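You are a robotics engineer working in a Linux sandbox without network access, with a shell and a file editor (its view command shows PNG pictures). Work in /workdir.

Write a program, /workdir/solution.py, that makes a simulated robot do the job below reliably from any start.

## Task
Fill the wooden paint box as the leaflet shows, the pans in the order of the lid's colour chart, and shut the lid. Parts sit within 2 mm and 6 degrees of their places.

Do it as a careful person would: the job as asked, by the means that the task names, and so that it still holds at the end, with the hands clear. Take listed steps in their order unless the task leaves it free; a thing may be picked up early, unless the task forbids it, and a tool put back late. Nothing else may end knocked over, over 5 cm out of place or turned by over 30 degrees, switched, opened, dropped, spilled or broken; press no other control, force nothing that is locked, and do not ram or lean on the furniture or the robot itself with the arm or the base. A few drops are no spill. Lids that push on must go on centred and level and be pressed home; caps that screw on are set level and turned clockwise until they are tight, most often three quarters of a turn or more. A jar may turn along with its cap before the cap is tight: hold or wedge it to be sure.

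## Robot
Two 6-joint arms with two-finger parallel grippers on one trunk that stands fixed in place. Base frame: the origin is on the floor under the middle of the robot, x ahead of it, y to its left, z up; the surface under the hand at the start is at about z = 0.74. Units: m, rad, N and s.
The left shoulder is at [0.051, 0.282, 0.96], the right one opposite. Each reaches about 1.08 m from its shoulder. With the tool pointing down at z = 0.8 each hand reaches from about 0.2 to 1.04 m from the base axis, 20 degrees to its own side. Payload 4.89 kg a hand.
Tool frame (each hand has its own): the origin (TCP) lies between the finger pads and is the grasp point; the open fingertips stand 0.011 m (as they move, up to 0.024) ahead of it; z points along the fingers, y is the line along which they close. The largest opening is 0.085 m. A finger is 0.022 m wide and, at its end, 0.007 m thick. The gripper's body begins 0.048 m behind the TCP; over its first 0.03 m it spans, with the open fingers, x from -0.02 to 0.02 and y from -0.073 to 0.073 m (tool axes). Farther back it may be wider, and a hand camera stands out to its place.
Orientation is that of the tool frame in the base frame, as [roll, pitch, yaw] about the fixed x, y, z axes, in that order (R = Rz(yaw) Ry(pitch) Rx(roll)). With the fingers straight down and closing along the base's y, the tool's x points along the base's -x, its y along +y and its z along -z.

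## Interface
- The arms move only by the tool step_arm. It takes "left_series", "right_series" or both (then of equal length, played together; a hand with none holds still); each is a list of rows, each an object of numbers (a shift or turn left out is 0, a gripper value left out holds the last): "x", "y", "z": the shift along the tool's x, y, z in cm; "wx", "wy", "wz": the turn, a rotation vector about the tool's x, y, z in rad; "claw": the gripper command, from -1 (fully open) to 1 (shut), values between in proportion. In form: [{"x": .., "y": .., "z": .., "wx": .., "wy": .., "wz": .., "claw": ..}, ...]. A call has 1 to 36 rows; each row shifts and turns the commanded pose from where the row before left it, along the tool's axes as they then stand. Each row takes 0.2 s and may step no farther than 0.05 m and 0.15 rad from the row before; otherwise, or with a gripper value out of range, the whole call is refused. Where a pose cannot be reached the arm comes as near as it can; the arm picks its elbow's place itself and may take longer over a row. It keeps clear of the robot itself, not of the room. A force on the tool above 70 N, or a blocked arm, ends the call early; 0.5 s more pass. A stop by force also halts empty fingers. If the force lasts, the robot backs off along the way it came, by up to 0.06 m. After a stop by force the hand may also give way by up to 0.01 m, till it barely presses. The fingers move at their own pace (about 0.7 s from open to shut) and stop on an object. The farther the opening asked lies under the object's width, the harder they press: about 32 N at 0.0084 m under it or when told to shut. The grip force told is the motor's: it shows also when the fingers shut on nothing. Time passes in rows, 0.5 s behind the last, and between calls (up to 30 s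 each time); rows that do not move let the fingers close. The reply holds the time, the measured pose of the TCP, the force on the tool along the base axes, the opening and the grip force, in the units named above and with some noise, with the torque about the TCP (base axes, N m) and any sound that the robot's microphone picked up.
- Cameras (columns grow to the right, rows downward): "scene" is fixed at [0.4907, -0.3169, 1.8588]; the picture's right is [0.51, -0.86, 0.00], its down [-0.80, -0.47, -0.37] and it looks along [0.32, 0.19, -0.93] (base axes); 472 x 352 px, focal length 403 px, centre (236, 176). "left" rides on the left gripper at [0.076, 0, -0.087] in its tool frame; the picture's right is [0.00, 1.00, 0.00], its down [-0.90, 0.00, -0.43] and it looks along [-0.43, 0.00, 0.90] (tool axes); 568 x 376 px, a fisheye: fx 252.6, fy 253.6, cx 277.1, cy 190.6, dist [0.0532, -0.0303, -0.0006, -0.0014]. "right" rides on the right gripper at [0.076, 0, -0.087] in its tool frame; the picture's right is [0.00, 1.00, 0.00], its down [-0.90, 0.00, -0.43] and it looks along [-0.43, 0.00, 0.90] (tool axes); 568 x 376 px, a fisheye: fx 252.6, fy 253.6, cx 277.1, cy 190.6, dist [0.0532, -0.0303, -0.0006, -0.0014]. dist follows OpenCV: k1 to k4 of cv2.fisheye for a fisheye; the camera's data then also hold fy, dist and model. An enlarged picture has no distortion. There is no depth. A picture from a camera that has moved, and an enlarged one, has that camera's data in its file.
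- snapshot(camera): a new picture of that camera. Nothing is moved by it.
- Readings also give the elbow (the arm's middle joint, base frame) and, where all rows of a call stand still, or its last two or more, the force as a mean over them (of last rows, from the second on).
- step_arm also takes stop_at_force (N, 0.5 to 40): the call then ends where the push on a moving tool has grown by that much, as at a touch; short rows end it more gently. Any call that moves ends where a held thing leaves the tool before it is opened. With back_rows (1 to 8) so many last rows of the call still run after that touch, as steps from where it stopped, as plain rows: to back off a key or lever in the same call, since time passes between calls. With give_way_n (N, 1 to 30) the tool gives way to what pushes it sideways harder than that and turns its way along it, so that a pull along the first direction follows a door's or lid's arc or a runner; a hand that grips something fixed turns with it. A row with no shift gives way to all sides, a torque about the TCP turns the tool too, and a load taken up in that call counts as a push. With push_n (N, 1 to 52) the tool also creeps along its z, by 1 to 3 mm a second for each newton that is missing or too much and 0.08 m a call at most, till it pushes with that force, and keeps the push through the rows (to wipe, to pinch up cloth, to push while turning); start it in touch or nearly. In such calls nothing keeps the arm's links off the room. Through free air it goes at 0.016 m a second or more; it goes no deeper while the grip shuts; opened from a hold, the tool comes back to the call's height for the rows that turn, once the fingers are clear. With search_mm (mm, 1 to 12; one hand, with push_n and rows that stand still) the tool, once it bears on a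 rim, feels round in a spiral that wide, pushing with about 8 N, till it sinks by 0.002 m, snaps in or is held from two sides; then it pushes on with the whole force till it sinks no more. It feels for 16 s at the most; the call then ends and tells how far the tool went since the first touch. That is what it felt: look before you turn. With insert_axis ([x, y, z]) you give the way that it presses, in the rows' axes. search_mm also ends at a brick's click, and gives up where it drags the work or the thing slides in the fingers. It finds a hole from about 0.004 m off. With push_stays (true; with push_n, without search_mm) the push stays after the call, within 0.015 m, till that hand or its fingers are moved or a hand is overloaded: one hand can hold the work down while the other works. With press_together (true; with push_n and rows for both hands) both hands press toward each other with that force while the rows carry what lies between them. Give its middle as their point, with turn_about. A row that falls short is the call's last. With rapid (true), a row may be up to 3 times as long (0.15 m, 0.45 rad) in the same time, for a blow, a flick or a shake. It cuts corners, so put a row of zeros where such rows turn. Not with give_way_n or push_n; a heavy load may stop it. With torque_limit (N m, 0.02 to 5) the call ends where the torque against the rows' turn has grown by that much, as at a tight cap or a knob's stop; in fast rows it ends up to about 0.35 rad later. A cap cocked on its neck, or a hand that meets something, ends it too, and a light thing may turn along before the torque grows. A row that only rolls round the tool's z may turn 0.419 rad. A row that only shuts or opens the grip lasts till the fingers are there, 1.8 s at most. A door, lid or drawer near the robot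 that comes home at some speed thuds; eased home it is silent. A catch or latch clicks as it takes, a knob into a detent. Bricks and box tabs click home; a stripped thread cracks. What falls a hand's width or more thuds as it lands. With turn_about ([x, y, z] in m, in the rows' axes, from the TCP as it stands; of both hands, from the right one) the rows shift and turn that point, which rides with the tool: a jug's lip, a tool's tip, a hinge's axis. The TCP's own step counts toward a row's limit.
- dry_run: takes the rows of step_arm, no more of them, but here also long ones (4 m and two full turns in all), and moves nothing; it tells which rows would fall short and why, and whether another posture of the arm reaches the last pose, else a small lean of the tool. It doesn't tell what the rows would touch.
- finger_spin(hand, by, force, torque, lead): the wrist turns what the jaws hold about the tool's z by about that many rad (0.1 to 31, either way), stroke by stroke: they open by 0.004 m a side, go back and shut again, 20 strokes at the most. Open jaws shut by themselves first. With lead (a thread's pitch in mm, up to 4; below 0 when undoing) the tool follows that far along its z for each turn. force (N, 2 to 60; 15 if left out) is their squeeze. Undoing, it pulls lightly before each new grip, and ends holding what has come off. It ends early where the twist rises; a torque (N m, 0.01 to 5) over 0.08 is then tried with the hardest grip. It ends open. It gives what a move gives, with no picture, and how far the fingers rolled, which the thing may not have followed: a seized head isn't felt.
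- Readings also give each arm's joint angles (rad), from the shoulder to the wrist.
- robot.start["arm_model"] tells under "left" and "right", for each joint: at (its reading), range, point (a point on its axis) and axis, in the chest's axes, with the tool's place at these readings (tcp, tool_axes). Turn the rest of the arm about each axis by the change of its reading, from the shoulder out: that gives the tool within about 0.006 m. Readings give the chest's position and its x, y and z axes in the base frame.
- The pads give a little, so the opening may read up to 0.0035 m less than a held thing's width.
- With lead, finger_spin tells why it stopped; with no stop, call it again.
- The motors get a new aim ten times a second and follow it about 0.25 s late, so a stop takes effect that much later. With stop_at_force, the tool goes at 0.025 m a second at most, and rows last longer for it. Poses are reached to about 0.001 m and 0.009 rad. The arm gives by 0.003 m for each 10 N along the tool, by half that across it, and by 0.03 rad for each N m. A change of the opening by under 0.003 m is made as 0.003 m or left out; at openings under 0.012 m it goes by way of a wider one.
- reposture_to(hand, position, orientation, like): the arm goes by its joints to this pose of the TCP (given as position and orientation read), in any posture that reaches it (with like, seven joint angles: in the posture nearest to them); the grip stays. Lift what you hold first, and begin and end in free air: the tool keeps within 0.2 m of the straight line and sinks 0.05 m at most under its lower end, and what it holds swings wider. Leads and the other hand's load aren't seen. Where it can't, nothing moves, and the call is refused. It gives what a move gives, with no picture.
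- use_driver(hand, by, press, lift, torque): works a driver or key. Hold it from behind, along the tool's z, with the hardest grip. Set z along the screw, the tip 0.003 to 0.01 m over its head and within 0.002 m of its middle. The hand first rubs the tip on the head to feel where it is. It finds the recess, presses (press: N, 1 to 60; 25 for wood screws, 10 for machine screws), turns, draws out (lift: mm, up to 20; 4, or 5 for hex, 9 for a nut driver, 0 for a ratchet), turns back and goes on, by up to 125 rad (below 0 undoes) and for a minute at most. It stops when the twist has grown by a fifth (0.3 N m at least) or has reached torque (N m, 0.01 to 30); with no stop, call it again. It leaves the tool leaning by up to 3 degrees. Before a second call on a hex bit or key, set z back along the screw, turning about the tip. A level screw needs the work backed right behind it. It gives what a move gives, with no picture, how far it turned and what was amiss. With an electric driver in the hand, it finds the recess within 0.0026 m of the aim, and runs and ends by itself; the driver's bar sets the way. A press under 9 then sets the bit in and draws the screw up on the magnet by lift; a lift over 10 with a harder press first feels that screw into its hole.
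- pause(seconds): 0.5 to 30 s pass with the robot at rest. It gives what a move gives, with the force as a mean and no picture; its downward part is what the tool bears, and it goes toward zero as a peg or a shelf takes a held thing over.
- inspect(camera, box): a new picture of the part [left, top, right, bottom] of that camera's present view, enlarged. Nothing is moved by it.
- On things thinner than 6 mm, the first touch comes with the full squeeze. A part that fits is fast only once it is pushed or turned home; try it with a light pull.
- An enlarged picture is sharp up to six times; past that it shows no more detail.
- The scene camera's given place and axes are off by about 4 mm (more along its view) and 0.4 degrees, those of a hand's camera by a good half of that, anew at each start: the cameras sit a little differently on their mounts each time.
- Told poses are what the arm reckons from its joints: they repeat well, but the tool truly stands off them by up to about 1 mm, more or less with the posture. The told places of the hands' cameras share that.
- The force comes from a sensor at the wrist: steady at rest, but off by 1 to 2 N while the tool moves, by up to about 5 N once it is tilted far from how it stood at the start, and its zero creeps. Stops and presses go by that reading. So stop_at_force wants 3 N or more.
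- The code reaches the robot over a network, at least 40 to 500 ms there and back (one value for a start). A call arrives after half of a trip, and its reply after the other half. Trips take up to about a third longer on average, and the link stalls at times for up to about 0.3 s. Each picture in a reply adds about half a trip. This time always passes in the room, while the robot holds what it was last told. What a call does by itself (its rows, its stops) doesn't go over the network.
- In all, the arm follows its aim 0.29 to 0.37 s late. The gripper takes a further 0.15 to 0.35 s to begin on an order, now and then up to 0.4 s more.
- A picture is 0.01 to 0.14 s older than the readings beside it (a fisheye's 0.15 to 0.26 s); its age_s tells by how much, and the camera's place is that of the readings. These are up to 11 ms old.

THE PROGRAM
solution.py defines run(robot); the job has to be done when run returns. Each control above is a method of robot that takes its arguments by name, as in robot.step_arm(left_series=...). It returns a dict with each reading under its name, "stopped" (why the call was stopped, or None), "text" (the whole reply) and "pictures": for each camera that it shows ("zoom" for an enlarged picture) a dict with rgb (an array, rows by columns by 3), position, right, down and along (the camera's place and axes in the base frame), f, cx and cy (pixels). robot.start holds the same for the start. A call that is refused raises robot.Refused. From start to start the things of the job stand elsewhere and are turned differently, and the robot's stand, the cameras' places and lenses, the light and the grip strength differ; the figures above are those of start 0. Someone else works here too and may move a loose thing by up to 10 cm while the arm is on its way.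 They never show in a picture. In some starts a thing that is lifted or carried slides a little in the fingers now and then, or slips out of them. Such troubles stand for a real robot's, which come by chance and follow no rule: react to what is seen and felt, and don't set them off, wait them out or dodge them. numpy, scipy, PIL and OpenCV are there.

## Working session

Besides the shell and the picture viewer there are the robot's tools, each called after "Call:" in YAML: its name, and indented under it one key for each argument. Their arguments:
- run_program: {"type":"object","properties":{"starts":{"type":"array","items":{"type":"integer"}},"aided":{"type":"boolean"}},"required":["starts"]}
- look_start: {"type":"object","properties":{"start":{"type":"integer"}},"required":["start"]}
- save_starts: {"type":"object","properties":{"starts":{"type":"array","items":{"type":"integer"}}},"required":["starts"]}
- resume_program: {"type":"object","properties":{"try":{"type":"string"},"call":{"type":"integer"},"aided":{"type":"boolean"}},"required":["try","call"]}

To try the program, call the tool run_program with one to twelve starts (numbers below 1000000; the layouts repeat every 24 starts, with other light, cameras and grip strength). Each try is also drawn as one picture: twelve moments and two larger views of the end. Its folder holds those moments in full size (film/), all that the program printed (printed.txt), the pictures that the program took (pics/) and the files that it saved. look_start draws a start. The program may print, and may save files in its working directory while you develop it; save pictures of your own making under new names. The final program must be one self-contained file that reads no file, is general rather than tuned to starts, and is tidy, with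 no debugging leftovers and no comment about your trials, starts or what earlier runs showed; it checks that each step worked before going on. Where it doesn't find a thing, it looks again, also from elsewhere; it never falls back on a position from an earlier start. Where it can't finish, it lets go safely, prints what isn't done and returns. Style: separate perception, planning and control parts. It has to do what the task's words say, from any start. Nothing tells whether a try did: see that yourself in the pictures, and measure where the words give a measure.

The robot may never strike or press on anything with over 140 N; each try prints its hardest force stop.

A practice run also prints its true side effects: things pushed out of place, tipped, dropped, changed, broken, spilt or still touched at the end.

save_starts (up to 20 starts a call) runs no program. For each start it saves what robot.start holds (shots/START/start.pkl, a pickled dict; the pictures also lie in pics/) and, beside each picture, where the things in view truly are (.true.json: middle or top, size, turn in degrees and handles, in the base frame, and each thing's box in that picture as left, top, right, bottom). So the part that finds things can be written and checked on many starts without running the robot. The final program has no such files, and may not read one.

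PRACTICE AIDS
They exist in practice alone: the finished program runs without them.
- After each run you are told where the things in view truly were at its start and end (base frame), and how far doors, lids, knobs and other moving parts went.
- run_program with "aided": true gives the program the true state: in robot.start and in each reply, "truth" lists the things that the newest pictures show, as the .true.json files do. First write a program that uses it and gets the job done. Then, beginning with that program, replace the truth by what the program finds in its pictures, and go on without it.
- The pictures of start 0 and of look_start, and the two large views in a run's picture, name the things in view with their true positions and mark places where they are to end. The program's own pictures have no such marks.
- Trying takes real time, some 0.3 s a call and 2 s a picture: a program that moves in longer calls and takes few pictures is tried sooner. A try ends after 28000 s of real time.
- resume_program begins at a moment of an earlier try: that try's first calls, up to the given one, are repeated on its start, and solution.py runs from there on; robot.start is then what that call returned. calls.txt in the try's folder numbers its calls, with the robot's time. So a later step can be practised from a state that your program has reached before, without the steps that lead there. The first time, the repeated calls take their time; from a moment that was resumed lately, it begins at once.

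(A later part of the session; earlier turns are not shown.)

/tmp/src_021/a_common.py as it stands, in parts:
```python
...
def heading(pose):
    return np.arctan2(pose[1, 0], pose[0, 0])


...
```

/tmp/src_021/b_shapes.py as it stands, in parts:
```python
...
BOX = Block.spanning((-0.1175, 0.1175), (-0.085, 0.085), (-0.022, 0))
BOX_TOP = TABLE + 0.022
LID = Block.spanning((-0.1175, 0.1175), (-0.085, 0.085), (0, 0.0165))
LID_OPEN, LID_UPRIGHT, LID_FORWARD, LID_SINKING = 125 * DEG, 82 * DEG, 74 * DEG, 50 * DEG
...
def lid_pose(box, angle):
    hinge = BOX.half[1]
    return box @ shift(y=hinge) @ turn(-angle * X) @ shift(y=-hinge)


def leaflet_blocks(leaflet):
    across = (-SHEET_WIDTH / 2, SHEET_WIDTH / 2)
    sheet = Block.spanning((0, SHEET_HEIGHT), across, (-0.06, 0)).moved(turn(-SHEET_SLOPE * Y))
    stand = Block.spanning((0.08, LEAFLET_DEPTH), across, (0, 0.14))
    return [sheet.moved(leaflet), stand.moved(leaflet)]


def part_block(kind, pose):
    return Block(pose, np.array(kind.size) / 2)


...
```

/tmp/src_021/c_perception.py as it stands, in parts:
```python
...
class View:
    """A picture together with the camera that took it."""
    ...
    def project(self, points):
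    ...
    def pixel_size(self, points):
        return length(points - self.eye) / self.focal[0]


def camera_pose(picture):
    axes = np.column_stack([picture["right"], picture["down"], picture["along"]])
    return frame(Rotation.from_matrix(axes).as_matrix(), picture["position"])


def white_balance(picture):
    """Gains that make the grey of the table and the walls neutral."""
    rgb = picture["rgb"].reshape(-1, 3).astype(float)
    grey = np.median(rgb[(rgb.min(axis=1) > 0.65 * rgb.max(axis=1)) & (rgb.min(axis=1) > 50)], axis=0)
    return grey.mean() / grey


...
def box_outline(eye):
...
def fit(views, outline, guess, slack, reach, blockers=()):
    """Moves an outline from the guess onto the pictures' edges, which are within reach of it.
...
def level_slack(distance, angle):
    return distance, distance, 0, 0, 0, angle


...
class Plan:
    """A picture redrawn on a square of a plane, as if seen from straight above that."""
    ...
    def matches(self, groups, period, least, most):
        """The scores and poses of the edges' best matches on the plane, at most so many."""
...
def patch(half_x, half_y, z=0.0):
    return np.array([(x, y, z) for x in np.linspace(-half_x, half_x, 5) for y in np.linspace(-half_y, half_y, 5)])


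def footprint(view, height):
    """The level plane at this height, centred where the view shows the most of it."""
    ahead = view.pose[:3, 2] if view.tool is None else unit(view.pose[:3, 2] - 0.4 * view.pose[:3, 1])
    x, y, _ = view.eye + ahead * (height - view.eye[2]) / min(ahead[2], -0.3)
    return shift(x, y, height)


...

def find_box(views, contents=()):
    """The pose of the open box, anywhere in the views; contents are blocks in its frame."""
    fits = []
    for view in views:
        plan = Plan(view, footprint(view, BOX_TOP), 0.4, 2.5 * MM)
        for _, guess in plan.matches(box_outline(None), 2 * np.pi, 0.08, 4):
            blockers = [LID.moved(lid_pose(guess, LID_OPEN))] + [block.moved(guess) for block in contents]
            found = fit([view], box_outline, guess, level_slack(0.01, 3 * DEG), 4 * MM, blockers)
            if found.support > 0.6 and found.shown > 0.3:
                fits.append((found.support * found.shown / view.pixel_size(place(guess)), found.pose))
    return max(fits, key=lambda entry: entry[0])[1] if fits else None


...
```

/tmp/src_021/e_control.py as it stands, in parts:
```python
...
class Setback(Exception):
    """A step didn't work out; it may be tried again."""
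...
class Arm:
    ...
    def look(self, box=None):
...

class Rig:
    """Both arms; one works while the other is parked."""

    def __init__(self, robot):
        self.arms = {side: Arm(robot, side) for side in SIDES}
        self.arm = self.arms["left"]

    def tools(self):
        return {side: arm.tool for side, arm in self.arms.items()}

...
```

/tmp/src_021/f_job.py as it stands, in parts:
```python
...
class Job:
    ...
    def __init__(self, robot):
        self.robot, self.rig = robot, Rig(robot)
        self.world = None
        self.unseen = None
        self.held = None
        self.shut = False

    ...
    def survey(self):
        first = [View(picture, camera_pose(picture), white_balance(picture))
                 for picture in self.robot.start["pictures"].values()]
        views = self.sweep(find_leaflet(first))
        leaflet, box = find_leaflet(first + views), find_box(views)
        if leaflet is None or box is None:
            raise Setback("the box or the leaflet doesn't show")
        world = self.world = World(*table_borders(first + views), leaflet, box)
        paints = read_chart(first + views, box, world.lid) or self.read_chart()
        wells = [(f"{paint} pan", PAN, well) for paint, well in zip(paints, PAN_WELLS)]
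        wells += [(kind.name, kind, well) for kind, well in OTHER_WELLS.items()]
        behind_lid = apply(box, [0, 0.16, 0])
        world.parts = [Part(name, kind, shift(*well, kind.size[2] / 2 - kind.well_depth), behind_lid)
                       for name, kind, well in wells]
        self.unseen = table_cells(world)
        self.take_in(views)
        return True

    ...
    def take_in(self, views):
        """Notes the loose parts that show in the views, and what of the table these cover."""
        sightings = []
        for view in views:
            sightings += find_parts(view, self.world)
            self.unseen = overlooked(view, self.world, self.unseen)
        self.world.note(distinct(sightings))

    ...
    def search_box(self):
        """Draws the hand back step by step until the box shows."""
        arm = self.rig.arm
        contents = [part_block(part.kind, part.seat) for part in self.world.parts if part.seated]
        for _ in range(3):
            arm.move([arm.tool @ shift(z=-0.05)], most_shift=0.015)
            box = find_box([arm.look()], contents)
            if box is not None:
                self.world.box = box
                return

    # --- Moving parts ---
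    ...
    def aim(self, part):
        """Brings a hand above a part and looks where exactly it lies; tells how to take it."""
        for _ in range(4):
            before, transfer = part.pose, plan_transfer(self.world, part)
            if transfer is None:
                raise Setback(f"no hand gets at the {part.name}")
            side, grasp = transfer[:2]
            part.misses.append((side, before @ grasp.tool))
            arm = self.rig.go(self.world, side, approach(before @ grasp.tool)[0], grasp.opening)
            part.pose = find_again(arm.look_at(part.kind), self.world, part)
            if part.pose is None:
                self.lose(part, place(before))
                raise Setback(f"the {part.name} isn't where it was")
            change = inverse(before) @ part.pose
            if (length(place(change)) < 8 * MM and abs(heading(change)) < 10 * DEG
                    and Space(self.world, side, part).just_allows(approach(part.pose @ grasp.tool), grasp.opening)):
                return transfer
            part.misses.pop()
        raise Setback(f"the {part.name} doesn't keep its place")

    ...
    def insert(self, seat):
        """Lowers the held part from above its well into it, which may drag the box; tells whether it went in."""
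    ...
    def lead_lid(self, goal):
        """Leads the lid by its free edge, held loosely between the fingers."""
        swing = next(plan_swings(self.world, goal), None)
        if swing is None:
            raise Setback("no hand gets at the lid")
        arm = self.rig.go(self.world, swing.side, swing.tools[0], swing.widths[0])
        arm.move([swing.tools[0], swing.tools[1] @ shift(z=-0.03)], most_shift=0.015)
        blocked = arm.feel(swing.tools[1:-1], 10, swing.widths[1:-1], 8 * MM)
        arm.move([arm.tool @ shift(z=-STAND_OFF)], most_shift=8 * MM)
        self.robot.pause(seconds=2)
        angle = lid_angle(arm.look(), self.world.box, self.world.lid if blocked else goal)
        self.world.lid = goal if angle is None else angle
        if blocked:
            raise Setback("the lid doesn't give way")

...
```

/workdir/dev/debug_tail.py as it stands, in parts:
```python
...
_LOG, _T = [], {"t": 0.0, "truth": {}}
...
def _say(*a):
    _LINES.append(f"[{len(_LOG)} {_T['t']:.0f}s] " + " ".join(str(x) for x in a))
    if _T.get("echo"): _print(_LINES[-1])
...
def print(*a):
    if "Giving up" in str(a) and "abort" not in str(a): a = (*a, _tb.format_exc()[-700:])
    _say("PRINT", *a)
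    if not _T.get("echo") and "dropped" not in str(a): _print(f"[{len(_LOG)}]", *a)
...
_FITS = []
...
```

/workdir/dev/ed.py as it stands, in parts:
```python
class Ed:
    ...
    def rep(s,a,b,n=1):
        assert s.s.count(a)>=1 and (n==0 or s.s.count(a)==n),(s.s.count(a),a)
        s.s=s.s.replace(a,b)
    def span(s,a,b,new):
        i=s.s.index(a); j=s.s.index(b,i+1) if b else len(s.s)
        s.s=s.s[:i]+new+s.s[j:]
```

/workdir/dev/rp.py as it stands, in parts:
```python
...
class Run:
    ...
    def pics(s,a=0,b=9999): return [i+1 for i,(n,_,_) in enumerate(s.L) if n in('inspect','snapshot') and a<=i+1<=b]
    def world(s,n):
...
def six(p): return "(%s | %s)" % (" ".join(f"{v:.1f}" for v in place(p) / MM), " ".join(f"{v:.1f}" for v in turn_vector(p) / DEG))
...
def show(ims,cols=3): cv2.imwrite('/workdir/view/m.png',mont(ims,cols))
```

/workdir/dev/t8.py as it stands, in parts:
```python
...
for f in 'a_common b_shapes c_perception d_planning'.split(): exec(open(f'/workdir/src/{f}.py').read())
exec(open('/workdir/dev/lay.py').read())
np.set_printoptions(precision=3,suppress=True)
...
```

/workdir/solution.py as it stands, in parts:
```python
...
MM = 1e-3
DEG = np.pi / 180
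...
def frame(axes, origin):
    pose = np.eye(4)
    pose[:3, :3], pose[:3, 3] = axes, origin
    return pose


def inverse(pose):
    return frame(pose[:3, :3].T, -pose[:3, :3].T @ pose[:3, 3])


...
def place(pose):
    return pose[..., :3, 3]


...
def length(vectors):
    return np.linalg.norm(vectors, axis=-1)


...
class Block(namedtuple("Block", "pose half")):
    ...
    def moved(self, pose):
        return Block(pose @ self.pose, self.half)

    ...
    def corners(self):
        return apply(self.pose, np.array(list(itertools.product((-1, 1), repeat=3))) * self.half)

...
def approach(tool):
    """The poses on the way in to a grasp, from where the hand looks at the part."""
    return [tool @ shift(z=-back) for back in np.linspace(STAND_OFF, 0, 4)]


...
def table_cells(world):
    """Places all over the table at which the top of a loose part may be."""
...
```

```bash
cd /workdir; cat > /tmp/e.py <<'E'
import sys; sys.path.insert(0,'/workdir/dev')
from ed import Ed
with Ed('src/b_shapes.py') as e:
    e.rep('''def leaflet_blocks(leaflet):''','''def box_cover(lid, parts=()):
    """What may hide the top of the box, in its frame."""
    return [LID.moved(lid_pose(np.eye(4), lid))] + [part_block(part.kind, part.seat) for part in parts if part.seated]


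def stands_elsewhere(box, before):
    return length(BOX.moved(box).corners() - BOX.moved(before).corners()).max() > 8 * MM


def leaflet_blocks(leaflet):''')
with Ed('src/c_perception.py') as e:
    e.rep('''def find_box(views, contents=()):
    """The pose of the open box, anywhere in the views; contents are blocks in its frame."""''','''def find_box(views, cover):
    """The pose of the open box, anywhere in the views; None if it doesn't show."""''')
    e.rep('''[LID.moved(lid_pose(guess, LID_OPEN))] + [block.moved(guess) for block in contents]''','''[block.moved(guess) for block in cover]''')
with Ed('src/e_control.py') as e:
    e.rep('''class Rig:
''','''class Overhead:
    """The fixed camera above the table."""

    def __init__(self, robot):
        picture = robot.start["pictures"]["scene"]
        self.robot, self.balance = robot, white_balance(picture)
        self.whole = View(picture, camera_pose(picture), self.balance)

    def look_at(self, points):
        pixels = np.clip(self.whole.project(points), 0, self.whole.size).astype(int)
        box = np.r_[pixels.min(axis=0), pixels.max(axis=0)].tolist()
        picture = self.robot.inspect(camera="scene", box=box)["pictures"]["zoom"]
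        return View(picture, camera_pose(picture), self.balance)


class Rig:
''')
with Ed('src/f_job.py') as e:
    e.rep('''        self.robot, self.rig = robot, Rig(robot)
        self.world = None
''','''        self.robot, self.rig, self.overhead = robot, Rig(robot), Overhead(robot)
        self.world = None
        self.last_overview = None, None
''')
    e.rep('''find_box(views)
''','''find_box(views, box_cover(LID_OPEN))
''')
    e.rep('''        self.unseen = table_cells(world)
        self.take_in(views)
''','''        self.last_overview = self.box_from_above(), box
        self.unseen = table_cells(world)
        self.take_in(views)
''')
    e.rep('''        contents = [part_block(part.kind, part.seat) for part in self.world.parts if part.seated]
''','')
    e.rep('''            box = find_box([arm.look()], contents)
            if box is not None:
                self.world.box = box
                return
''','''            box = self.box_in(arm.look())
            if box is not None:
                self.world.box = box
                return

    def box_in(self, view):
        return find_box([view], box_cover(self.world.lid, self.world.parts))

    def box_from_above(self):
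        return self.box_in(self.overhead.look_at(place(self.world.box) + patch(0.19, 0.19)))

    def watch_box(self):
        """Looks whether the box has been moved. The fixed camera is exact only about the change since its last look."""
        seen, (seen_before, box_before), known = self.box_from_above(), self.last_overview, self.world.box
        if seen is None or seen_before is None:
            box = self.box_in(self.rig.arm.look())
        else:
            box = box_before @ inverse(seen_before) @ seen if stands_elsewhere(seen, seen_before) else known
        if box is not None and stands_elsewhere(box, known):
            self.world.box = box
        if seen is not None:
            self.last_overview = seen, self.world.box
        if self.world.box is not known:
            raise Setback("the box has been moved")
''')
    e.rep('''approach(before @ grasp.tool)[0], grasp.opening)
''','''approach(before @ grasp.tool)[0], grasp.opening)
            self.watch_box()
''')
    e.rep('''swing.tools[0], swing.widths[0])
''','''swing.tools[0], swing.widths[0])
        self.watch_box()
''')
E
python /tmp/e.py
cat >> dev/debug_tail.py <<'E'
def _gap(a, b): return "None" if a is None else f"{length(BOX.moved(a).corners() - BOX.moved(b).corners()).max() / MM:.1f}"
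def _best(): return " ".join(f"{r.support:.2f}/{r.shown:.2f}" for _, r in _FITS[:4])
_watch = Job.watch_box
def _watch_logged(job):
    if _T.get("both"):
        seen = job.box_from_above(); s1 = _best()
        a, b = job.last_overview
        est = None if seen is None or a is None else b @ inverse(a) @ seen
        hand = job.box_in(job.rig.arm.look())
        _say("WATCH lid", round(job.world.lid / DEG), "raw", _gap(seen, job.world.box), "scene", _gap(est, job.world.box), s1, "| hand", _gap(hand, job.world.box), _best(),
             f"d {length(place(job.rig.arm.tool) - place(job.world.box)):.2f}")
        if seen is not None: job.last_overview = seen, job.world.box
    else:
        _watch(job)
Job.watch_box = _watch_logged
E
dev/build.sh debug; echo '_T["both"] = 1' >> solution.py; grep -n "find_box(" dev/*.py | cut -c1-120
```

```text
2278 lines
dev/solution_021.py:739:def find_box(views, contents=()):
dev/solution_021.py:1799:        leaflet, box = find_leaflet(first + views), find_box(views)
dev/solution_021.py:1906:            box = find_box([arm.look()], contents)
dev/t1.py:20:    box=find_box(V);print(place(box),heading(box)/DEG,time.time()-t)
```

Call:
run_program:
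  starts: [1009,1010,1011,1012,1016,1019]

```text
start 1009: the program ran to its end; ended at 647 s after 296 calls; force stops 0; side effects: none; picture: runs/022_start1009/film.png
truly, at the start (base frame, m): wooden paint box middle [0.803, -0.18, 0.751], turned -87.0 degrees; large green pan middle [0.715, 0.171, 0.748], turned 95.0 degrees; large red pan middle [1.009, -0.075, 0.748], turned -83.0 degrees; large blue pan middle [0.654, -0.151, 0.748], turned -173.0 degrees; large yellow pan middle [0.667, 0.016, 0.748], turned -84.0 degrees; large black pan middle [0.628, -0.067, 0.748], turned 13.0 degrees; large pink pan middle [0.755, -0.009, 0.748], turned -113.0 degrees; large brown pan middle [0.58, -0.198, 0.748], turned 5.0 degrees; large teal pan middle [0.612, -0.456, 0.748], turned -35.0 degrees; large orange pan middle [0.644, -0.28, 0.748], turned 112.0 degrees; large purple pan middle [0.896, -0.426, 0.748], turned 103.0 degrees; steel water cup middle [0.712, -0.435, 0.751], turned -39.0 degrees; white wax block middle [0.782, 0.068, 0.747], turned 175.0 degrees; travel brush middle [0.809, -0.417, 0.747], turned 177.0 degrees; paint box lid middle [0.947, -0.172, 0.824], turned to 125.0 degrees (shut 0.0, open 125.0)
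truly, at the end (base frame, m): wooden paint box middle [0.797, -0.18, 0.751], turned -87.0 degrees; large green pan middle [0.781, -0.151, 0.763], turned 93.0 degrees; large red pan middle [0.843, -0.148, 0.763], turned -87.0 degrees; large blue pan middle [0.778, -0.089, 0.763], turned -86.0 degrees; large yellow pan middle [0.84, -0.086, 0.763], turned -87.0 degrees; large black pan middle [0.785, -0.213, 0.763], turned 93.0 degrees; large pink pan middle [0.845, -0.179, 0.763], turned -87.0 degrees; large brown pan middle [0.783, -0.181, 0.763], turned 93.0 degrees; large teal pan middle [0.78, -0.12, 0.763], turned 93.0 degrees; large orange pan middle [0.842, -0.117, 0.763], turned -87.0 degrees; large purple pan middle [0.846, -0.209, 0.763], turned -87.0 degrees; steel water cup middle [0.847, -0.26, 0.761], turned -21.0 degrees; white wax block middle [0.787, -0.263, 0.764], turned 93.0 degrees; travel brush middle [0.736, -0.183, 0.765], turned 159.0 degrees
truly, parts that move: paint box lid turns from 0 (shut) to 125 (open) degrees: 125 at the start, -0 to 125 on the way, -0 at the end
[44] Trying again: no hand gets at the red pan.
[240] Trying again: a part slipped out of the fingers.
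[297] The box is filled and shut.
cpu 110s sim 646s calls 297

start 1010: the program ran to its end; ended at 524 s after 261 calls; force stops 0; side effects: none; picture: runs/022_start1010/film.png
truly, at the start (base frame, m): wooden paint box middle [0.88, -0.119, 0.751], turned -16.0 degrees; large green pan middle [0.822, 0.097, 0.748], turned -105.0 degrees; large red pan middle [0.693, -0.249, 0.748], turned 57.0 degrees; large blue pan middle [0.638, 0.201, 0.748], turned -119.0 degrees; large yellow pan middle [0.715, 0.221, 0.748], turned 152.0 degrees; large black pan middle [0.661, -0.034, 0.748], turned -149.0 degrees; large pink pan middle [0.657, 0.119, 0.748], turned 138.0 degrees; large brown pan middle [0.611, -0.274, 0.748], turned -47.0 degrees; large teal pan middle [0.635, -0.198, 0.748], turned -167.0 degrees; large orange pan middle [0.689, -0.318, 0.748], turned -79.0 degrees; large purple pan middle [0.577, -0.363, 0.748], turned -12.0 degrees; steel water cup middle [0.77, -0.414, 0.751], turned -163.0 degrees; white wax block middle [0.917, 0.12, 0.747], turned 39.0 degrees; travel brush middle [0.861, -0.403, 0.747], turned 151.0 degrees
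truly, at the end (base frame, m): wooden paint box middle [0.878, -0.121, 0.751], turned -15.0 degrees; large green pan middle [0.846, -0.127, 0.763], turned -14.0 degrees; large red pan middle [0.861, -0.067, 0.763], turned -14.0 degrees; large blue pan middle [0.785, -0.11, 0.763], turned 165.0 degrees; large yellow pan middle [0.802, -0.05, 0.763], turned 165.0 degrees; large black pan middle [0.905, -0.142, 0.763], turned 166.0 degrees; large pink pan middle [0.891, -0.075, 0.763], turned 166.0 degrees; large brown pan middle [0.875, -0.135, 0.763], turned -15.0 degrees; large teal pan middle [0.815, -0.119, 0.763], turned 165.0 degrees; large orange pan middle [0.832, -0.058, 0.763], turned -15.0 degrees; large purple pan middle [0.921, -0.083, 0.763], turned -15.0 degrees; steel water cup middle [0.97, -0.098, 0.761], turned -104.0 degrees; white wax block middle [0.954, -0.155, 0.764], turned -15.0 degrees; travel brush middle [0.863, -0.181, 0.765], turned -129.0 degrees
truly, parts that move: paint box lid turns from 0 (shut) to 125 (open) degrees: 125 at the start, -0 to 125 on the way, -0 at the end
[262] The box is filled and shut.
cpu 74s sim 524s calls 262

start 1011: the program ran to its end; ended at 631 s after 282 calls; force stops 0; side effects: none; picture: runs/022_start1011/film.png
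truly, at the start (base frame, m): wooden paint box middle [0.687, 0.058, 0.751], turned 5.0 degrees; large green pan middle [0.793, 0.221, 0.748], turned 49.0 degrees; large red pan middle [0.659, 0.232, 0.748], turned -144.0 degrees; large blue pan middle [0.793, 0.308, 0.748], turned -145.0 degrees; large yellow pan middle [0.621, 0.392, 0.748], turned 96.0 degrees; large black pan middle [0.874, 0.375, 0.748], turned -13.0 degrees; large pink pan middle [1.021, 0.225, 0.748], turned -9.0 degrees; large brown pan middle [0.978, 0.023, 0.748], turned -170.0 degrees; large teal pan middle [0.641, -0.101, 0.748], turned -110.0 degrees; large orange pan middle [0.859, -0.041, 0.748], turned 176.0 degrees; large purple pan middle [0.753, -0.313, 0.748], turned -22.0 degrees; steel water cup middle [0.651, -0.219, 0.751], turned 113.0 degrees; white wax block middle [0.708, 0.361, 0.747], turned 73.0 degrees; travel brush middle [0.768, -0.172, 0.747], turned 170.0 degrees; paint box lid middle [0.674, 0.202, 0.824], turned to 125.0 degrees (shut 0.0, open 125.0)
truly, at the end (base frame, m): wooden paint box middle [0.69, 0.051, 0.751], turned 6.0 degrees; large green pan middle [0.662, 0.034, 0.763], turned -175.0 degrees; large red pan middle [0.656, 0.095, 0.763], turned -174.0 degrees; large black pan middle [0.724, 0.04, 0.763], turned 5.0 degrees; large pink pan middle [0.687, 0.099, 0.763], turned 6.0 degrees; large brown pan middle [0.692, 0.037, 0.763], turned -175.0 degrees; large teal pan middle [0.631, 0.031, 0.763], turned -175.0 degrees; large orange pan middle [0.625, 0.092, 0.763], turned -174.0 degrees; large purple pan middle [0.717, 0.101, 0.763], turned 6.0 degrees; steel water cup middle [0.769, 0.105, 0.761], turned -166.0 degrees; white wax block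 middle [0.774, 0.045, 0.764], turned -174.0 degrees; travel brush middle [0.696, -0.011, 0.765], turned -109.0 degrees
truly, parts that move: paint box lid turns from 0 (shut) to 125 (open) degrees: 125 at the start, -0 to 125 on the way, -0 at the end
[283] The box is filled and shut.
cpu 82s sim 631s calls 283

start 1012: the program ran to its end; ended at 722 s after 302 calls; force stops 0; side effects: none; picture: runs/022_start1012/film.png
truly, at the start (base frame, m): wooden paint box middle [0.882, -0.095, 0.751], turned 3.0 degrees; large green pan middle [0.57, 0.205, 0.748], turned -79.0 degrees; large red pan middle [0.779, 0.063, 0.748], turned 82.0 degrees; large blue pan middle [0.639, 0.155, 0.748], turned -96.0 degrees; large yellow pan middle [0.954, 0.044, 0.748], turned -27.0 degrees; large black pan middle [0.815, 0.175, 0.748], turned -145.0 degrees; large pink pan middle [0.687, -0.149, 0.748], turned 147.0 degrees; large brown pan middle [0.72, -0.232, 0.748], turned -180.0 degrees; large teal pan middle [0.551, -0.204, 0.748], turned 35.0 degrees; large orange pan middle [0.624, -0.292, 0.748], turned 22.0 degrees; large purple pan middle [0.781, -0.451, 0.748], turned 51.0 degrees; steel water cup middle [0.705, -0.407, 0.751], turned 95.0 degrees; white wax block middle [0.629, 0.031, 0.747], turned 117.0 degrees; travel brush middle [0.801, -0.297, 0.747], turned 146.0 degrees; paint box lid middle [0.875, 0.049, 0.824], turned to 125.0 degrees (shut 0.0, open 125.0)
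truly, at the end (base frame, m): wooden paint box middle [0.882, -0.096, 0.751], turned 3.0 degrees; large green pan middle [0.853, -0.111, 0.763], turned -177.0 degrees; large blue pan middle [0.791, -0.114, 0.763], turned -177.0 degrees; large black pan middle [0.914, -0.107, 0.763], turned 3.0 degrees; large pink pan middle [0.88, -0.048, 0.763], turned -177.0 degrees; large brown pan middle [0.884, -0.109, 0.763], turned -177.0 degrees; large teal pan middle [0.822, -0.113, 0.763], turned 3.0 degrees; large purple pan middle [0.911, -0.046, 0.763], turned 3.0 degrees; steel water cup middle [0.963, -0.045, 0.761], turned 143.0 degrees; white wax block middle [0.966, -0.105, 0.764], turned 3.0 degrees; travel brush middle [0.886, -0.157, 0.765], turned -112.0 degrees
truly, parts that move: paint box lid turns from 0 (shut) to 125 (open) degrees: 125 at the start, -0 to 125 on the way, -0 at the end
[84] Trying again: a part slipped out of the fingers.
[303] The box is filled and shut.
cpu 98s sim 722s calls 303

start 1016: the program ran to its end; ended at 649 s after 266 calls; force stops 0; side effects: none; picture: runs/022_start1016/film.png
truly, at the start (base frame, m): wooden paint box middle [0.845, -0.084, 0.751], turned 10.0 degrees; large green pan middle [0.614, 0.166, 0.748], turned -21.0 degrees; large red pan middle [0.569, -0.118, 0.748], turned 158.0 degrees; large blue pan middle [0.737, 0.09, 0.748], turned -84.0 degrees; large yellow pan middle [0.563, 0.249, 0.748], turned 129.0 degrees; large black pan middle [0.555, 0.033, 0.748], turned -176.0 degrees; large pink pan middle [0.886, 0.169, 0.748], turned 32.0 degrees; large brown pan middle [0.711, -0.305, 0.748], turned 60.0 degrees; large teal pan middle [0.657, -0.423, 0.748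], turned -152.0 degrees; large orange pan middle [0.61, -0.359, 0.748], turned -45.0 degrees; large purple pan middle [0.647, -0.071, 0.748], turned 29.0 degrees; steel water cup middle [0.725, -0.232, 0.751], turned -158.0 degrees; white wax block middle [0.824, 0.197, 0.747], turned 35.0 degrees; travel brush middle [0.813, -0.327, 0.747], turned 172.0 degrees; paint box lid middle [0.821, 0.059, 0.824], turned to 125.0 degrees (shut 0.0, open 125.0)
truly, at the end (base frame, m): wooden paint box middle [0.843, -0.088, 0.751], turned 10.0 degrees; large green pan middle [0.816, -0.107, 0.763], turned 10.0 degrees; large red pan middle [0.805, -0.046, 0.763], turned -170.0 degrees; large blue pan middle [0.755, -0.118, 0.763], turned 10.0 degrees; large yellow pan middle [0.744, -0.058, 0.763], turned -170.0 degrees; large black pan middle [0.877, -0.096, 0.763], turned -169.0 degrees; large pink pan middle [0.835, -0.04, 0.763], turned -170.0 degrees; large brown pan middle [0.847, -0.102, 0.763], turned 10.0 degrees; large teal pan middle [0.785, -0.112, 0.763], turned -170.0 degrees; large orange pan middle [0.774, -0.051, 0.763], turned 10.0 degrees; large purple pan middle [0.866, -0.035, 0.763], turned 10.0 degrees; white wax block middle [0.927, -0.087, 0.764], turned 11.0 degrees; travel brush middle [0.854, -0.149, 0.765], turned -104.0 degrees
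truly, parts that move: paint box lid turns from 0 (shut) to 125 (open) degrees: 125 at the start, -0 to 125 on the way, -0 at the end
[267] The box is filled and shut.
cpu 75s sim 648s calls 267

start 1019: the program ran to its end; ended at 801 s after 324 calls; force stops 0; side effects: none; picture: runs/022_start1019/film.png
truly, at the start (base frame, m): wooden paint box middle [0.747, -0.164, 0.751], turned -80.0 degrees; large green pan middle [0.649, 0.181, 0.748], turned -77.0 degrees; large red pan middle [0.875, 0.014, 0.748], turned -105.0 degrees; large blue pan middle [0.82, 0.076, 0.748], turned 78.0 degrees; large yellow pan middle [0.96, -0.035, 0.748], turned -68.0 degrees; large black pan middle [0.909, 0.085, 0.748], turned 1.0 degrees; large pink pan middle [0.855, 0.189, 0.748], turned -50.0 degrees; large orange pan middle [0.864, -0.523, 0.748], turned 7.0 degrees; large purple pan middle [0.755, -0.37, 0.748], turned 7.0 degrees; steel water cup middle [0.711, -0.448, 0.751], turned -64.0 degrees; white wax block middle [1.034, 0.035, 0.747], turned -22.0 degrees; travel brush middle [0.909, -0.379, 0.747], turned 174.0 degrees; paint box lid middle [0.889, -0.139, 0.824], turned to 125.0 degrees (shut 0.0, open 125.0)
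truly, at the end (base frame, m): wooden paint box middle [0.74, -0.167, 0.751], turned -79.0 degrees; large green pan middle [0.721, -0.14, 0.763], turned -79.0 degrees; large red pan middle [0.782, -0.128, 0.763], turned -79.0 degrees; large blue pan middle [0.708, -0.079, 0.763], turned 101.0 degrees; large yellow pan middle [0.769, -0.067, 0.763], turned -79.0 degrees; large black pan middle [0.733, -0.2, 0.763], turned -79.0 degrees; large pink pan middle [0.788, -0.158, 0.763], turned -79.0 degrees; large brown pan middle [0.726, -0.17, 0.763], turned -79.0 degrees; large teal pan middle [0.714, -0.109, 0.763], turned -79.0 degrees; large orange pan middle [0.775, -0.098, 0.763], turned 101.0 degrees; large purple pan middle [0.794, -0.188, 0.763], turned -79.0 degrees; steel water cup middle [0.802, -0.239, 0.761], turned -53.0 degrees; white wax block middle [0.742, -0.251, 0.764], turned -79.0 degrees; travel brush middle [0.679, -0.178, 0.765], turned 167.0 degrees
truly, parts that move: paint box lid turns from 0 (shut) to 125 (open) degrees: 125 at the start, -0 to 125 on the way, -0 at the end
[62] Trying again: the teal pan isn't where it was.
[325] The box is filled and shut.
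cpu 165s sim 801s calls 325
```

```bash
cd /workdir; for d in runs/022_*; do echo $d; grep WATCH $d/trace.txt | awk '{s=""; for(i=1;i<=NF;i++) if($i=="hand") h=i; print $1,"lid",$5,"raw",$7,"sc",$9,$10,"| h",$(h+1),$(h+2),"d",$NF}' | paste - - ; done
```

```text
runs/022_start1009
[34 lid 125 raw 10.6 sc 0.1 1.00/1.00 | h 2.1 1.00/0.78 d 0.23	[43 lid 82 raw 10.6 sc 0.1 1.00/1.00 | h None 0.20/0.89 d 0.22
[48 lid 82 raw 10.6 sc 0.1 0.94/1.00 | h 2.2 0.98/1.00 d 0.24	[57 lid 74 raw 10.6 sc 0.1 0.99/1.00 | h None 0.20/0.90 d 0.22
[70 lid 74 raw None sc None 0.52/1.00 | h 2.1 0.99/1.00 d 0.23	[78 lid 126 raw 10.6 sc 0.5 0.72/1.00 | h None 1.00/0.19 d 0.24
[93 lid 126 raw 11.6 sc 1.1 0.95/0.97 | h 1.8 0.94/0.64 d 0.20	[109 lid 126 raw 11.3 sc 0.4 0.95/0.98 | h 1.1 0.94/0.44 d 0.25
[125 lid 126 raw None sc None 0.23/0.96 | h 0.5 0.94/0.34 d 0.19	[140 lid 126 raw 11.2 sc 0.7 0.93/0.89 | h None 0.34/0.62 d 0.27
[156 lid 126 raw 11.5 sc 0.5 0.60/0.88 | h None 0.97/0.24 d 0.16	[172 lid 126 raw 11.3 sc 0.5 0.89/0.87 | h None 1.00/0.27 d 0.34
[187 lid 126 raw 11.7 sc 0.4 0.81/0.86 | h None 0.07/0.61 d 0.36	[202 lid 126 raw 11.5 sc 0.2 0.79/0.85 | h None 0.15/0.38 d 0.22
[217 lid 126 raw 11.3 sc 0.2 0.71/0.84 | h 2.3 0.98/0.32 d 0.21	[232 lid 126 raw None sc None 0.49/0.83 | h 1.7 0.95/0.33 d 0.25
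[252 lid 126 raw 11.3 sc 0.6 0.79/0.82 | h 1.3 0.99/0.34 d 0.27	[267 lid 126 raw 11.4 sc 0.4 0.78/0.78 | h None 0.44/0.39 d 0.24
[287 lid 126 raw 10.9 sc 0.7 0.74/0.72 | h None 0.86/0.29 d 0.23	
runs/022_start1010
[34 lid 125 raw 13.5 sc 0.0 0.92/1.00 | h None 0.06/0.75 d 0.38	[50 lid 125 raw 14.0 sc 0.6 0.94/0.97 | h None 0.18/0.83 d 0.28
[65 lid 125 raw 13.5 sc 0.8 0.96/0.94 | h None 0.30/0.66 d 0.23	[81 lid 125 raw None sc None 0.39/0.89 | h None 0.07/0.69 d 0.34
[96 lid 125 raw 13.4 sc 0.6 0.95/0.85 | h 240.4 0.96/0.24 d 0.40	[111 lid 125 raw None sc None 0.34/0.83 | h None 0.12/0.71 d 0.41
[126 lid 125 raw 13.5 sc 0.6 0.96/0.79 | h None 0.23/0.45 d 0.26	[142 lid 125 raw 13.4 sc 0.3 0.96/0.75 | h None 0.26/0.57 d 0.26
[158 lid 125 raw 14.3 sc 1.3 0.97/0.70 | h 0.7 0.98/0.48 d 0.31	[173 lid 125 raw None sc None 0.54/0.69 | h 1.7 1.00/0.33 d 0.24
[189 lid 125 raw 13.7 sc 1.1 0.96/0.64 | h None 0.33/0.36 d 0.26	[202 lid 125 raw None sc None 0.49/0.65 | h None 0.40/0.37 d 0.24
[217 lid 125 raw 13.9 sc 0.4 0.93/0.61 | h 0.9 1.00/0.38 d 0.32	[232 lid 125 raw 14.3 sc 0.6 0.91/0.57 | h None 0.32/0.38 d 0.29
[252 lid 125 raw 13.7 sc 0.7 0.83/0.49 | h 0.9 0.96/0.44 d 0.24	
runs/022_start1011
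[34 lid 125 raw None sc None 0.41/1.00 | h None 0.04/0.83 d 0.35	[51 lid 125 raw 3.1 sc 1.6 1.00/0.96 | h None 0.99/0.25 d 0.21
[67 lid 125 raw 4.3 sc 1.6 0.73/0.93 | h None 0.15/0.84 d 0.22	[80 lid 125 raw 4.2 sc 0.4 0.88/0.93 | h None 0.97/0.19 d 0.21
[96 lid 125 raw 4.3 sc 0.5 0.66/0.89 | h None 0.06/0.67 d 0.36	[112 lid 125 raw 3.6 sc 1.4 1.00/0.86 | h None 0.31/0.39 d 0.38
[129 lid 125 raw None sc None 0.49/0.84 | h None 0.19/0.70 d 0.29	[145 lid 125 raw 3.2 sc 0.4 1.00/0.80 | h None 0.19/0.71 d 0.17
[161 lid 125 raw 3.9 sc 1.7 1.00/0.77 | h None 0.40/0.63 d 0.25	[174 lid 125 raw 4.0 sc 0.4 0.75/0.77 | h None 0.25/0.68 d 0.21
[190 lid 125 raw 3.3 sc 1.1 1.00/0.73 | h None 0.50/0.26 d 0.26	[206 lid 125 raw 4.6 sc 1.3 0.85/0.69 | h None 0.09/0.61 d 0.37
[221 lid 125 raw None sc None 0.17/0.68 | h None 0.20/0.51 d 0.31	[237 lid 125 raw 3.6 sc 1.2 0.98/0.66 | h 1.0 0.99/0.47 d 0.28
[252 lid 125 raw 5.2 sc 2.1 1.00/0.61 | h None 0.15/0.49 d 0.24	[273 lid 125 raw 3.6 sc 1.8 0.67/0.53 | h 1.4 0.97/0.52 d 0.26
runs/022_start1012
[34 lid 125 raw 3.4 sc 0.0 1.00/1.00 | h 1.6 0.99/0.96 d 0.28	[42 lid 82 raw 3.4 sc 0.0 0.99/1.00 | h None 0.23/0.39 d 0.17
[54 lid 82 raw 3.4 sc 0.1 0.99/1.00 | h 1.8 0.99/0.41 d 0.24	[62 lid 125 raw 3.4 sc 0.1 0.99/1.00 | h None 0.17/0.72 d 0.23
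[78 lid 125 raw 3.8 sc 1.7 1.00/0.96 | h None 0.08/0.71 d 0.33	[90 lid 125 raw 3.8 sc 0.0 1.00/0.96 | h None 0.10/0.87 d 0.32
[106 lid 125 raw 2.7 sc 1.1 0.97/0.96 | h None 0.14/0.75 d 0.23	[119 lid 125 raw 2.7 sc 0.0 0.97/0.96 | h None 0.53/0.35 d 0.23
[135 lid 125 raw 3.2 sc 0.7 0.89/0.93 | h 292.2 0.41/0.48 d 0.21	[150 lid 125 raw 3.0 sc 0.9 0.97/0.91 | h None 0.20/0.74 d 0.38
[165 lid 125 raw 2.9 sc 0.5 0.97/0.88 | h None 0.48/0.53 d 0.35	[180 lid 125 raw 3.0 sc 0.5 0.97/0.85 | h None 0.05/0.74 d 0.35
[195 lid 125 raw 3.0 sc 0.4 0.97/0.81 | h None 0.73/0.06 d 0.44	[210 lid 125 raw 3.5 sc 0.5 0.73/0.78 | h None 0.10/0.72 d 0.22
[226 lid 125 raw 2.7 sc 1.0 0.97/0.74 | h None 0.21/0.53 d 0.29	[243 lid 125 raw 3.3 sc 0.9 0.96/0.73 | h None 0.17/0.62 d 0.27
[258 lid 125 raw 3.6 sc 1.3 0.97/0.68 | h 3.2 0.99/0.44 d 0.37	[273 lid 125 raw 4.0 sc 0.5 0.92/0.64 | h None 0.22/0.42 d 0.23
[293 lid 125 raw 3.5 sc 1.0 0.74/0.62 | h 0.6 0.95/0.46 d 0.26	
runs/022_start1016
[34 lid 125 raw 5.1 sc 0.0 1.00/1.00 | h None 0.18/0.71 d 0.44	[50 lid 125 raw 6.1 sc 1.9 1.00/0.97 | h None 0.16/0.82 d 0.37
[66 lid 125 raw 6.2 sc 0.6 0.93/0.95 | h None 0.10/0.69 d 0.29	[81 lid 125 raw 5.8 sc 0.9 1.00/0.90 | h None 0.22/0.54 d 0.27
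[93 lid 125 raw 5.8 sc 0.0 0.99/0.90 | h None 0.44/0.35 d 0.33	[110 lid 125 raw 6.0 sc 1.0 0.93/0.88 | h None 0.12/0.62 d 0.21
[127 lid 125 raw 5.6 sc 0.5 0.99/0.84 | h None 0.21/0.48 d 0.24	[143 lid 125 raw 6.2 sc 0.8 1.00/0.80 | h None 0.03/0.64 d 0.39
[159 lid 125 raw 6.2 sc 0.8 0.73/0.76 | h None 0.05/0.71 d 0.35	[175 lid 125 raw 5.6 sc 1.0 1.00/0.71 | h None 0.52/0.47 d 0.26
[190 lid 125 raw 5.7 sc 0.3 0.94/0.69 | h None 0.16/0.45 d 0.32	[206 lid 125 raw None sc None 0.45/0.66 | h None 0.25/0.53 d 0.28
[222 lid 125 raw 5.8 sc 0.5 1.00/0.64 | h 308.3 0.32/0.44 d 0.20	[237 lid 125 raw 6.2 sc 1.6 1.00/0.60 | h None 0.33/0.47 d 0.25
[257 lid 125 raw 5.2 sc 2.2 0.71/0.57 | h 0.8 0.92/0.59 d 0.25	
runs/022_start1019
[52 lid 125 raw 9.7 sc 0.0 1.00/1.00 | h 1.0 1.00/0.96 d 0.25	[61 lid 82 raw 9.7 sc 0.0 0.99/1.00 | h None 0.00/0.00 d 0.18
[67 lid 82 raw 9.7 sc 0.0 0.99/1.00 | h None 0.29/0.52 d 0.16	[80 lid 82 raw 9.7 sc 0.0 0.99/1.00 | h 0.9 1.00/1.00 d 0.24
[89 lid 125 raw 9.7 sc 0.1 1.00/1.00 | h None 0.39/0.64 d 0.26	[101 lid 125 raw None sc None 0.57/1.00 | h None 0.93/0.23 d 0.19
[117 lid 125 raw 10.4 sc 0.8 1.00/0.96 | h None 0.16/0.62 d 0.38	[133 lid 125 raw 9.6 sc 0.8 1.00/0.93 | h None 0.44/0.51 d 0.25
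[148 lid 125 raw 10.3 sc 1.0 0.98/0.92 | h 4.7 0.95/0.66 d 0.38	[165 lid 125 raw 10.4 sc 0.4 0.96/0.89 | h 0.3 0.92/0.62 d 0.21
[181 lid 125 raw 10.4 sc 0.7 0.90/0.87 | h None 0.14/0.59 d 0.26	[198 lid 125 raw 9.8 sc 1.1 0.92/0.82 | h None 0.19/0.61 d 0.24
[215 lid 125 raw 9.9 sc 0.7 0.92/0.81 | h None 0.38/0.45 d 0.36	[230 lid 125 raw 10.1 sc 0.4 0.87/0.77 | h None 0.34/0.29 d 0.17
[234 lid 125 raw 10.1 sc 0.0 0.87/0.77 | h None 0.22/0.59 d 0.17	[249 lid 125 raw 9.9 sc 0.2 0.91/0.74 | h None 0.30/0.47 d 0.30
[264 lid 125 raw 9.9 sc 0.4 0.92/0.73 | h None 0.11/0.64 d 0.34	[280 lid 125 raw 10.2 sc 0.4 0.92/0.72 | h None 1.00/0.25 d 0.29
[295 lid 125 raw 10.2 sc 0.9 0.92/0.67 | h None 0.34/0.51 d 0.28	[315 lid 125 raw 9.5 sc 0.7 0.91/0.64 | h 0.7 0.96/0.49 d 0.25
```

```bash
cd /workdir; grep -h -B1 "WATCH.*hand [23][0-9][0-9]\." runs/022_*/trace.txt | cut -c1-220; for s in 1010 1012 1016; do grep -m1 find_box runs/022_start$s/trace.txt; done; cat dev/rp.py | head -50
```

```text
[96 202s] find_box 841.3,-134.7,762.0@-104.2
[96 202s] WATCH lid 125 raw 13.4 scene 0.6 0.95/0.85 0.53/0.87 0.38/0.86 0.33/0.85 | hand 240.4 0.96/0.24 0.37/0.56 0.64/0.44 0.54/0.55 d 0.40
--
[135 342s] find_box 881.0,-96.8,762.0@-177.1
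[135 342s] WATCH lid 125 raw 3.2 scene 0.7 0.89/0.93 0.44/0.89 0.52/0.92 0.36/0.93 | hand 292.2 0.41/0.48 0.47/0.40 0.67/0.34 0.33/0.51 d 0.21
--
[222 538s] find_box 837.5,-59.7,762.0@-169.7
[222 538s] WATCH lid 125 raw 5.8 scene 0.5 1.00/0.64 0.54/0.60 0.51/0.63 0.53/0.74 | hand 308.3 0.32/0.44 0.99/0.20 0.53/0.40 0.64/0.40 d 0.20
[30 37s] find_box 880.4,-119.0,762.0@-16.0
[30 46s] find_box 881.5,-95.3,762.0@3.0
[30 48s] find_box 845.9,-85.0,762.0@9.8
"""Offline helpers: load a run's views, replay a run."""
import pickle,glob,os,sys,time
from PIL import Image
for _f in sorted(glob.glob('/workdir/src/*.py')): exec(compile(open(_f).read(),_f,'exec'))
np.set_printoptions(precision=3,suppress=True,linewidth=200)
sys.path.insert(0,'/workdir/dev');from mont import mont
def load(run):
    run=glob.glob(f'/workdir/runs/{run}')[0]
    L=pickle.load(open(run+'/log.pkl','rb'));F=sorted(f for f in glob.glob(run+'/pics/*.png') if '/000_' not in f);k=0
    for n,a,r in L:
        for c,p in r['pictures'].items():
            if n=='start': p['file']=f'{run}/pics/000_{c}.png'
            else: p['file']=F[k] if k<len(F) else None;k+=1
    return L
def filled(r):
    return dict(r,pictures={c:dict(p,rgb=np.array(Image.open(p['file']).convert('RGB'))) for c,p in r['pictures'].items()})
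class Fake:
    Refused=ValueError
    def __init__(s,L): s.L=L;s.i=1;s.start=filled(L[0][2])
    def __getattr__(s,name):
        def call(**k):
            n,a,r=s.L[s.i];s.i+=1
            assert n==name and set(a)==set(k),('diverged',s.i,n,name,list(a),list(k))
            return filled(r)
        return call
class Run:
    def __init__(s,name):
        s.L=load(name);s.f=Fake(s.L);s.arms={h:Arm(s.f,h) for h in SIDES};s.trace=open(glob.glob(f'/workdir/runs/{name}')[0]+'/trace.txt').read().split('\n')
        for i,(n,a,r) in enumerate(s.L):
            if n=='inspect' and a['box']==Arm.FINGERS: s.prep(i+1).calibrate()
    def prep(s,n):
        a=s.L[n-1][1];arm=s.arms[a['camera']]
        arm.read([r for m,_,r in s.L[:n] if m in('step_arm','start')][-1]);s.f.i=n-1;return arm
    def view(s,n): return s.prep(n).look(s.L[n-1][1].get('box'))
    def pics(s,a=0,b=9999): return [i+1 for i,(n,_,_) in enumerate(s.L) if n in('inspect','snapshot') and a<=i+1<=b]
    def world(s,n):
        import re
        box=None;seated=set()
        for l in s.trace:
            m=re.match(r'\[(\d+) ',l)
            if not m or int(m[1])>n: continue
            q=re.search(r'(?:find_box|fit_box).* (\S+),(\S+),(\S+)@(\S+)$',l)
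            if q: box=shift(*(float(q[i])*MM for i in(1,2,3)))@turn(float(q[4])*DEG*Z)
            q=re.search(r'(?:sits_well|fit_seated) (.*) True',l)
            if q: seated.add(q[1])
        W=World(.45,1.25,-.8,shift(1.3,-.9,TABLE),box)
        for nm,k,w in [(c+' pan',PAN,w) for c,w in zip(PAINTS,PAN_WELLS)]+[(k.name,k,w) for k,w in OTHER_WELLS.items()]:
            W.parts.append(Part(nm,k,shift(*w,k.size[2]/2-k.well_depth),None,None,nm in seated))
        return W
def six(p): return "(%s | %s)" % (" ".join(f"{v:.1f}" for v in place(p) / MM), " ".join(f"{v:.1f}" for v in turn_vector(p) / DEG))
```

```bash
cd /workdir; cat > /tmp/e.py <<'E'
import sys; sys.path.insert(0,'/workdir/dev')
from ed import Ed
with Ed('src/c_perception.py') as e:
    e.span('''        for _, guess in plan.matches(box_outline(None), 2 * np.pi, 0.08, 4):''','''    return max(fits, key=lambda entry: entry[0])[1] if fits else None''','''        rivals = [fit([view], box_outline, guess, slack, 4 * MM, [block.moved(guess) for block in cover])
                  for _, guess in plan.matches(box_outline(None), 2 * np.pi, 0.08, 4)]
        best = max(rivals, key=lambda found: found.support * (found.shown > 0.15), default=None)
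        if best and best.support > 0.6 and best.shown > 0.3:
            fits.append((best.support * best.shown / view.pixel_size(place(best.pose)), best.pose))
''')
    e.rep('''None if it doesn't show."""
    fits = []
    for view in views:
        plan = Plan(view, footprint(view, BOX_TOP)''','''None if it doesn't show."""
    fits, slack = [], level_slack(0.01, 3 * DEG)
    for view in views:
        plan = Plan(view, footprint(view, BOX_TOP)''')
with Ed('src/f_job.py') as e:
    e.rep('''        return find_box([view], box_cover(self.world.lid, self.world.parts))
''','''        """The box's pose in a view, or None. A match that is turned far round is taken for a mistake."""
        box = find_box([view], box_cover(self.world.lid, self.world.parts))
        return box if box is not None and abs(heading(inverse(self.world.box) @ box)) < 60 * DEG else None
''')
E
python /tmp/e.py; cat > dev/t9.py <<'E'
import sys; sys.path.insert(0,'/workdir/dev')
from rp import *
def gap(a,b): return None if a is None else round(length(BOX.moved(a).corners() - BOX.moved(b).corners()).max()/MM)
for d in sorted(glob.glob('/workdir/runs/'+sys.argv[1])):
    R=Run(os.path.basename(d)); out=[]
    V=[R.view(n) for n in R.pics(0,30) if R.L[n-1][0]=='snapshot']
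    true=R.world(int([l for l in R.trace if 'fit_box' in l][0][1:].split()[0])).box
    print(os.path.basename(d),'survey',gap(find_box(V,box_cover(LID_OPEN)),true),end=' | ')
    for l in R.trace:
        if 'WATCH' in l:
            n=int(l[1:].split()[0]);W=R.world(n);lid=float(l.split()[4])*DEG
            b=find_box([R.view(n)],box_cover(lid,W.parts))
            out.append('-' if b is None else str(gap(b,W.box))+('T' if abs(heading(inverse(W.box)@b))>60*DEG else ''))
    print(' '.join(out),flush=True)
E
export OMP_NUM_THREADS=1 OPENBLAS_NUM_THREADS=1; (python dev/t9.py '022_*' > /tmp/o1 2>&1; python dev/t9.py '019_*' >> /tmp/o1 2>&1) & python dev/t9.py '020_*' > /tmp/o2 2>&1; wait; cat /tmp/o1 /tmp/o2
```

```text
022_start1009 survey 1 | 0 - 0 - 0 - 0 0 0 - - - - - 0 0 0 - -
022_start1010 survey 1 | - - - - - - - - 0 0 - - 0 - 0
022_start1011 survey 2 | - - - - - - - - - - - - - 0 - 0
022_start1012 survey 2 | 0 - 0 - - - - - 0 - - - - - - - 0 - 0
022_start1016 survey 2 | - - - - - - - - - - - - - - 0
022_start1019 survey 1 | 0 - - 0 - - - - 0 0 - - - - - - - - - 0
019_start120 survey 1 | 
019_start121 survey 2 | 
019_start123 survey 1 | 
019_start124 survey 2 | 
019_start130 survey 1 | 
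019_start133 survey 1 | 
019_start134 survey 1 | 
019_start135 survey 2 | 
019_start138 survey 1 | 
019_start141 survey 1 | 
019_start142 survey 1 | 
019_start143 survey 1 | 
020_start122 survey 2 | 
020_start125 survey 2 | 
020_start126 survey 3 | 
020_start127 survey 2 | 
020_start128 survey 1 | 
020_start129 survey 2 | 
020_start131 survey 2 | 
020_start132 survey 1 | 
020_start136 survey 2 | 
020_start137 survey 1 | 
020_start139 survey 1 | 
020_start140 survey 2 | 
```

```bash
cd /workdir; export OMP_NUM_THREADS=1 OPENBLAS_NUM_THREADS=1; python - <<'E'
import sys; sys.path.insert(0,'/workdir/dev')
from rp import *
R=Run('022_start1012'); W=R.world(132); v=R.view(135)
cover=box_cover(LID_OPEN,W.parts)
f=fit([v],box_outline,W.box,level_slack(.01,3*DEG),4*MM,[b.moved(W.box) for b in cover]); print(f.support,f.shown,six(f.pose))
plan = Plan(v, footprint(v, BOX_TOP), 0.4, 2.5 * MM)
for s,g in plan.matches(box_outline(None), 2 * np.pi, 0.08, 10): print(round(s,3),six(g))
cv2.imwrite('/tmp/m3.png',v.rgb[...,::-1].clip(0,255).astype(np.uint8))
E
```

```text
0.9448818897637795 0.19629057187017002 (881.8 -96.1 761.3 | 0.0 0.0 3.0)
0.185 (880.4 -64.7 762.0 | -0.0 -0.0 -173.7)
0.181 (842.9 -129.7 762.0 | -0.0 -0.0 -90.6)
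0.177 (880.4 -97.2 762.0 | -0.0 -0.0 -178.7)
0.176 (845.4 -69.7 762.0 | 0.0 0.0 -88.1)
0.165 (880.4 -27.2 762.0 | -0.0 -0.0 -178.7)
0.165 (820.4 -67.2 762.0 | -0.0 -0.0 -173.7)
0.164 (842.9 -92.2 762.0 | -0.0 -0.0 -90.6)
0.158 (870.4 57.8 762.0 | 0.0 0.0 2.5)
0.154 (755.4 -69.7 762.0 | 0.0 0.0 -85.6)
0.143 (820.4 -32.2 762.0 | -0.0 -0.0 -176.2)
```

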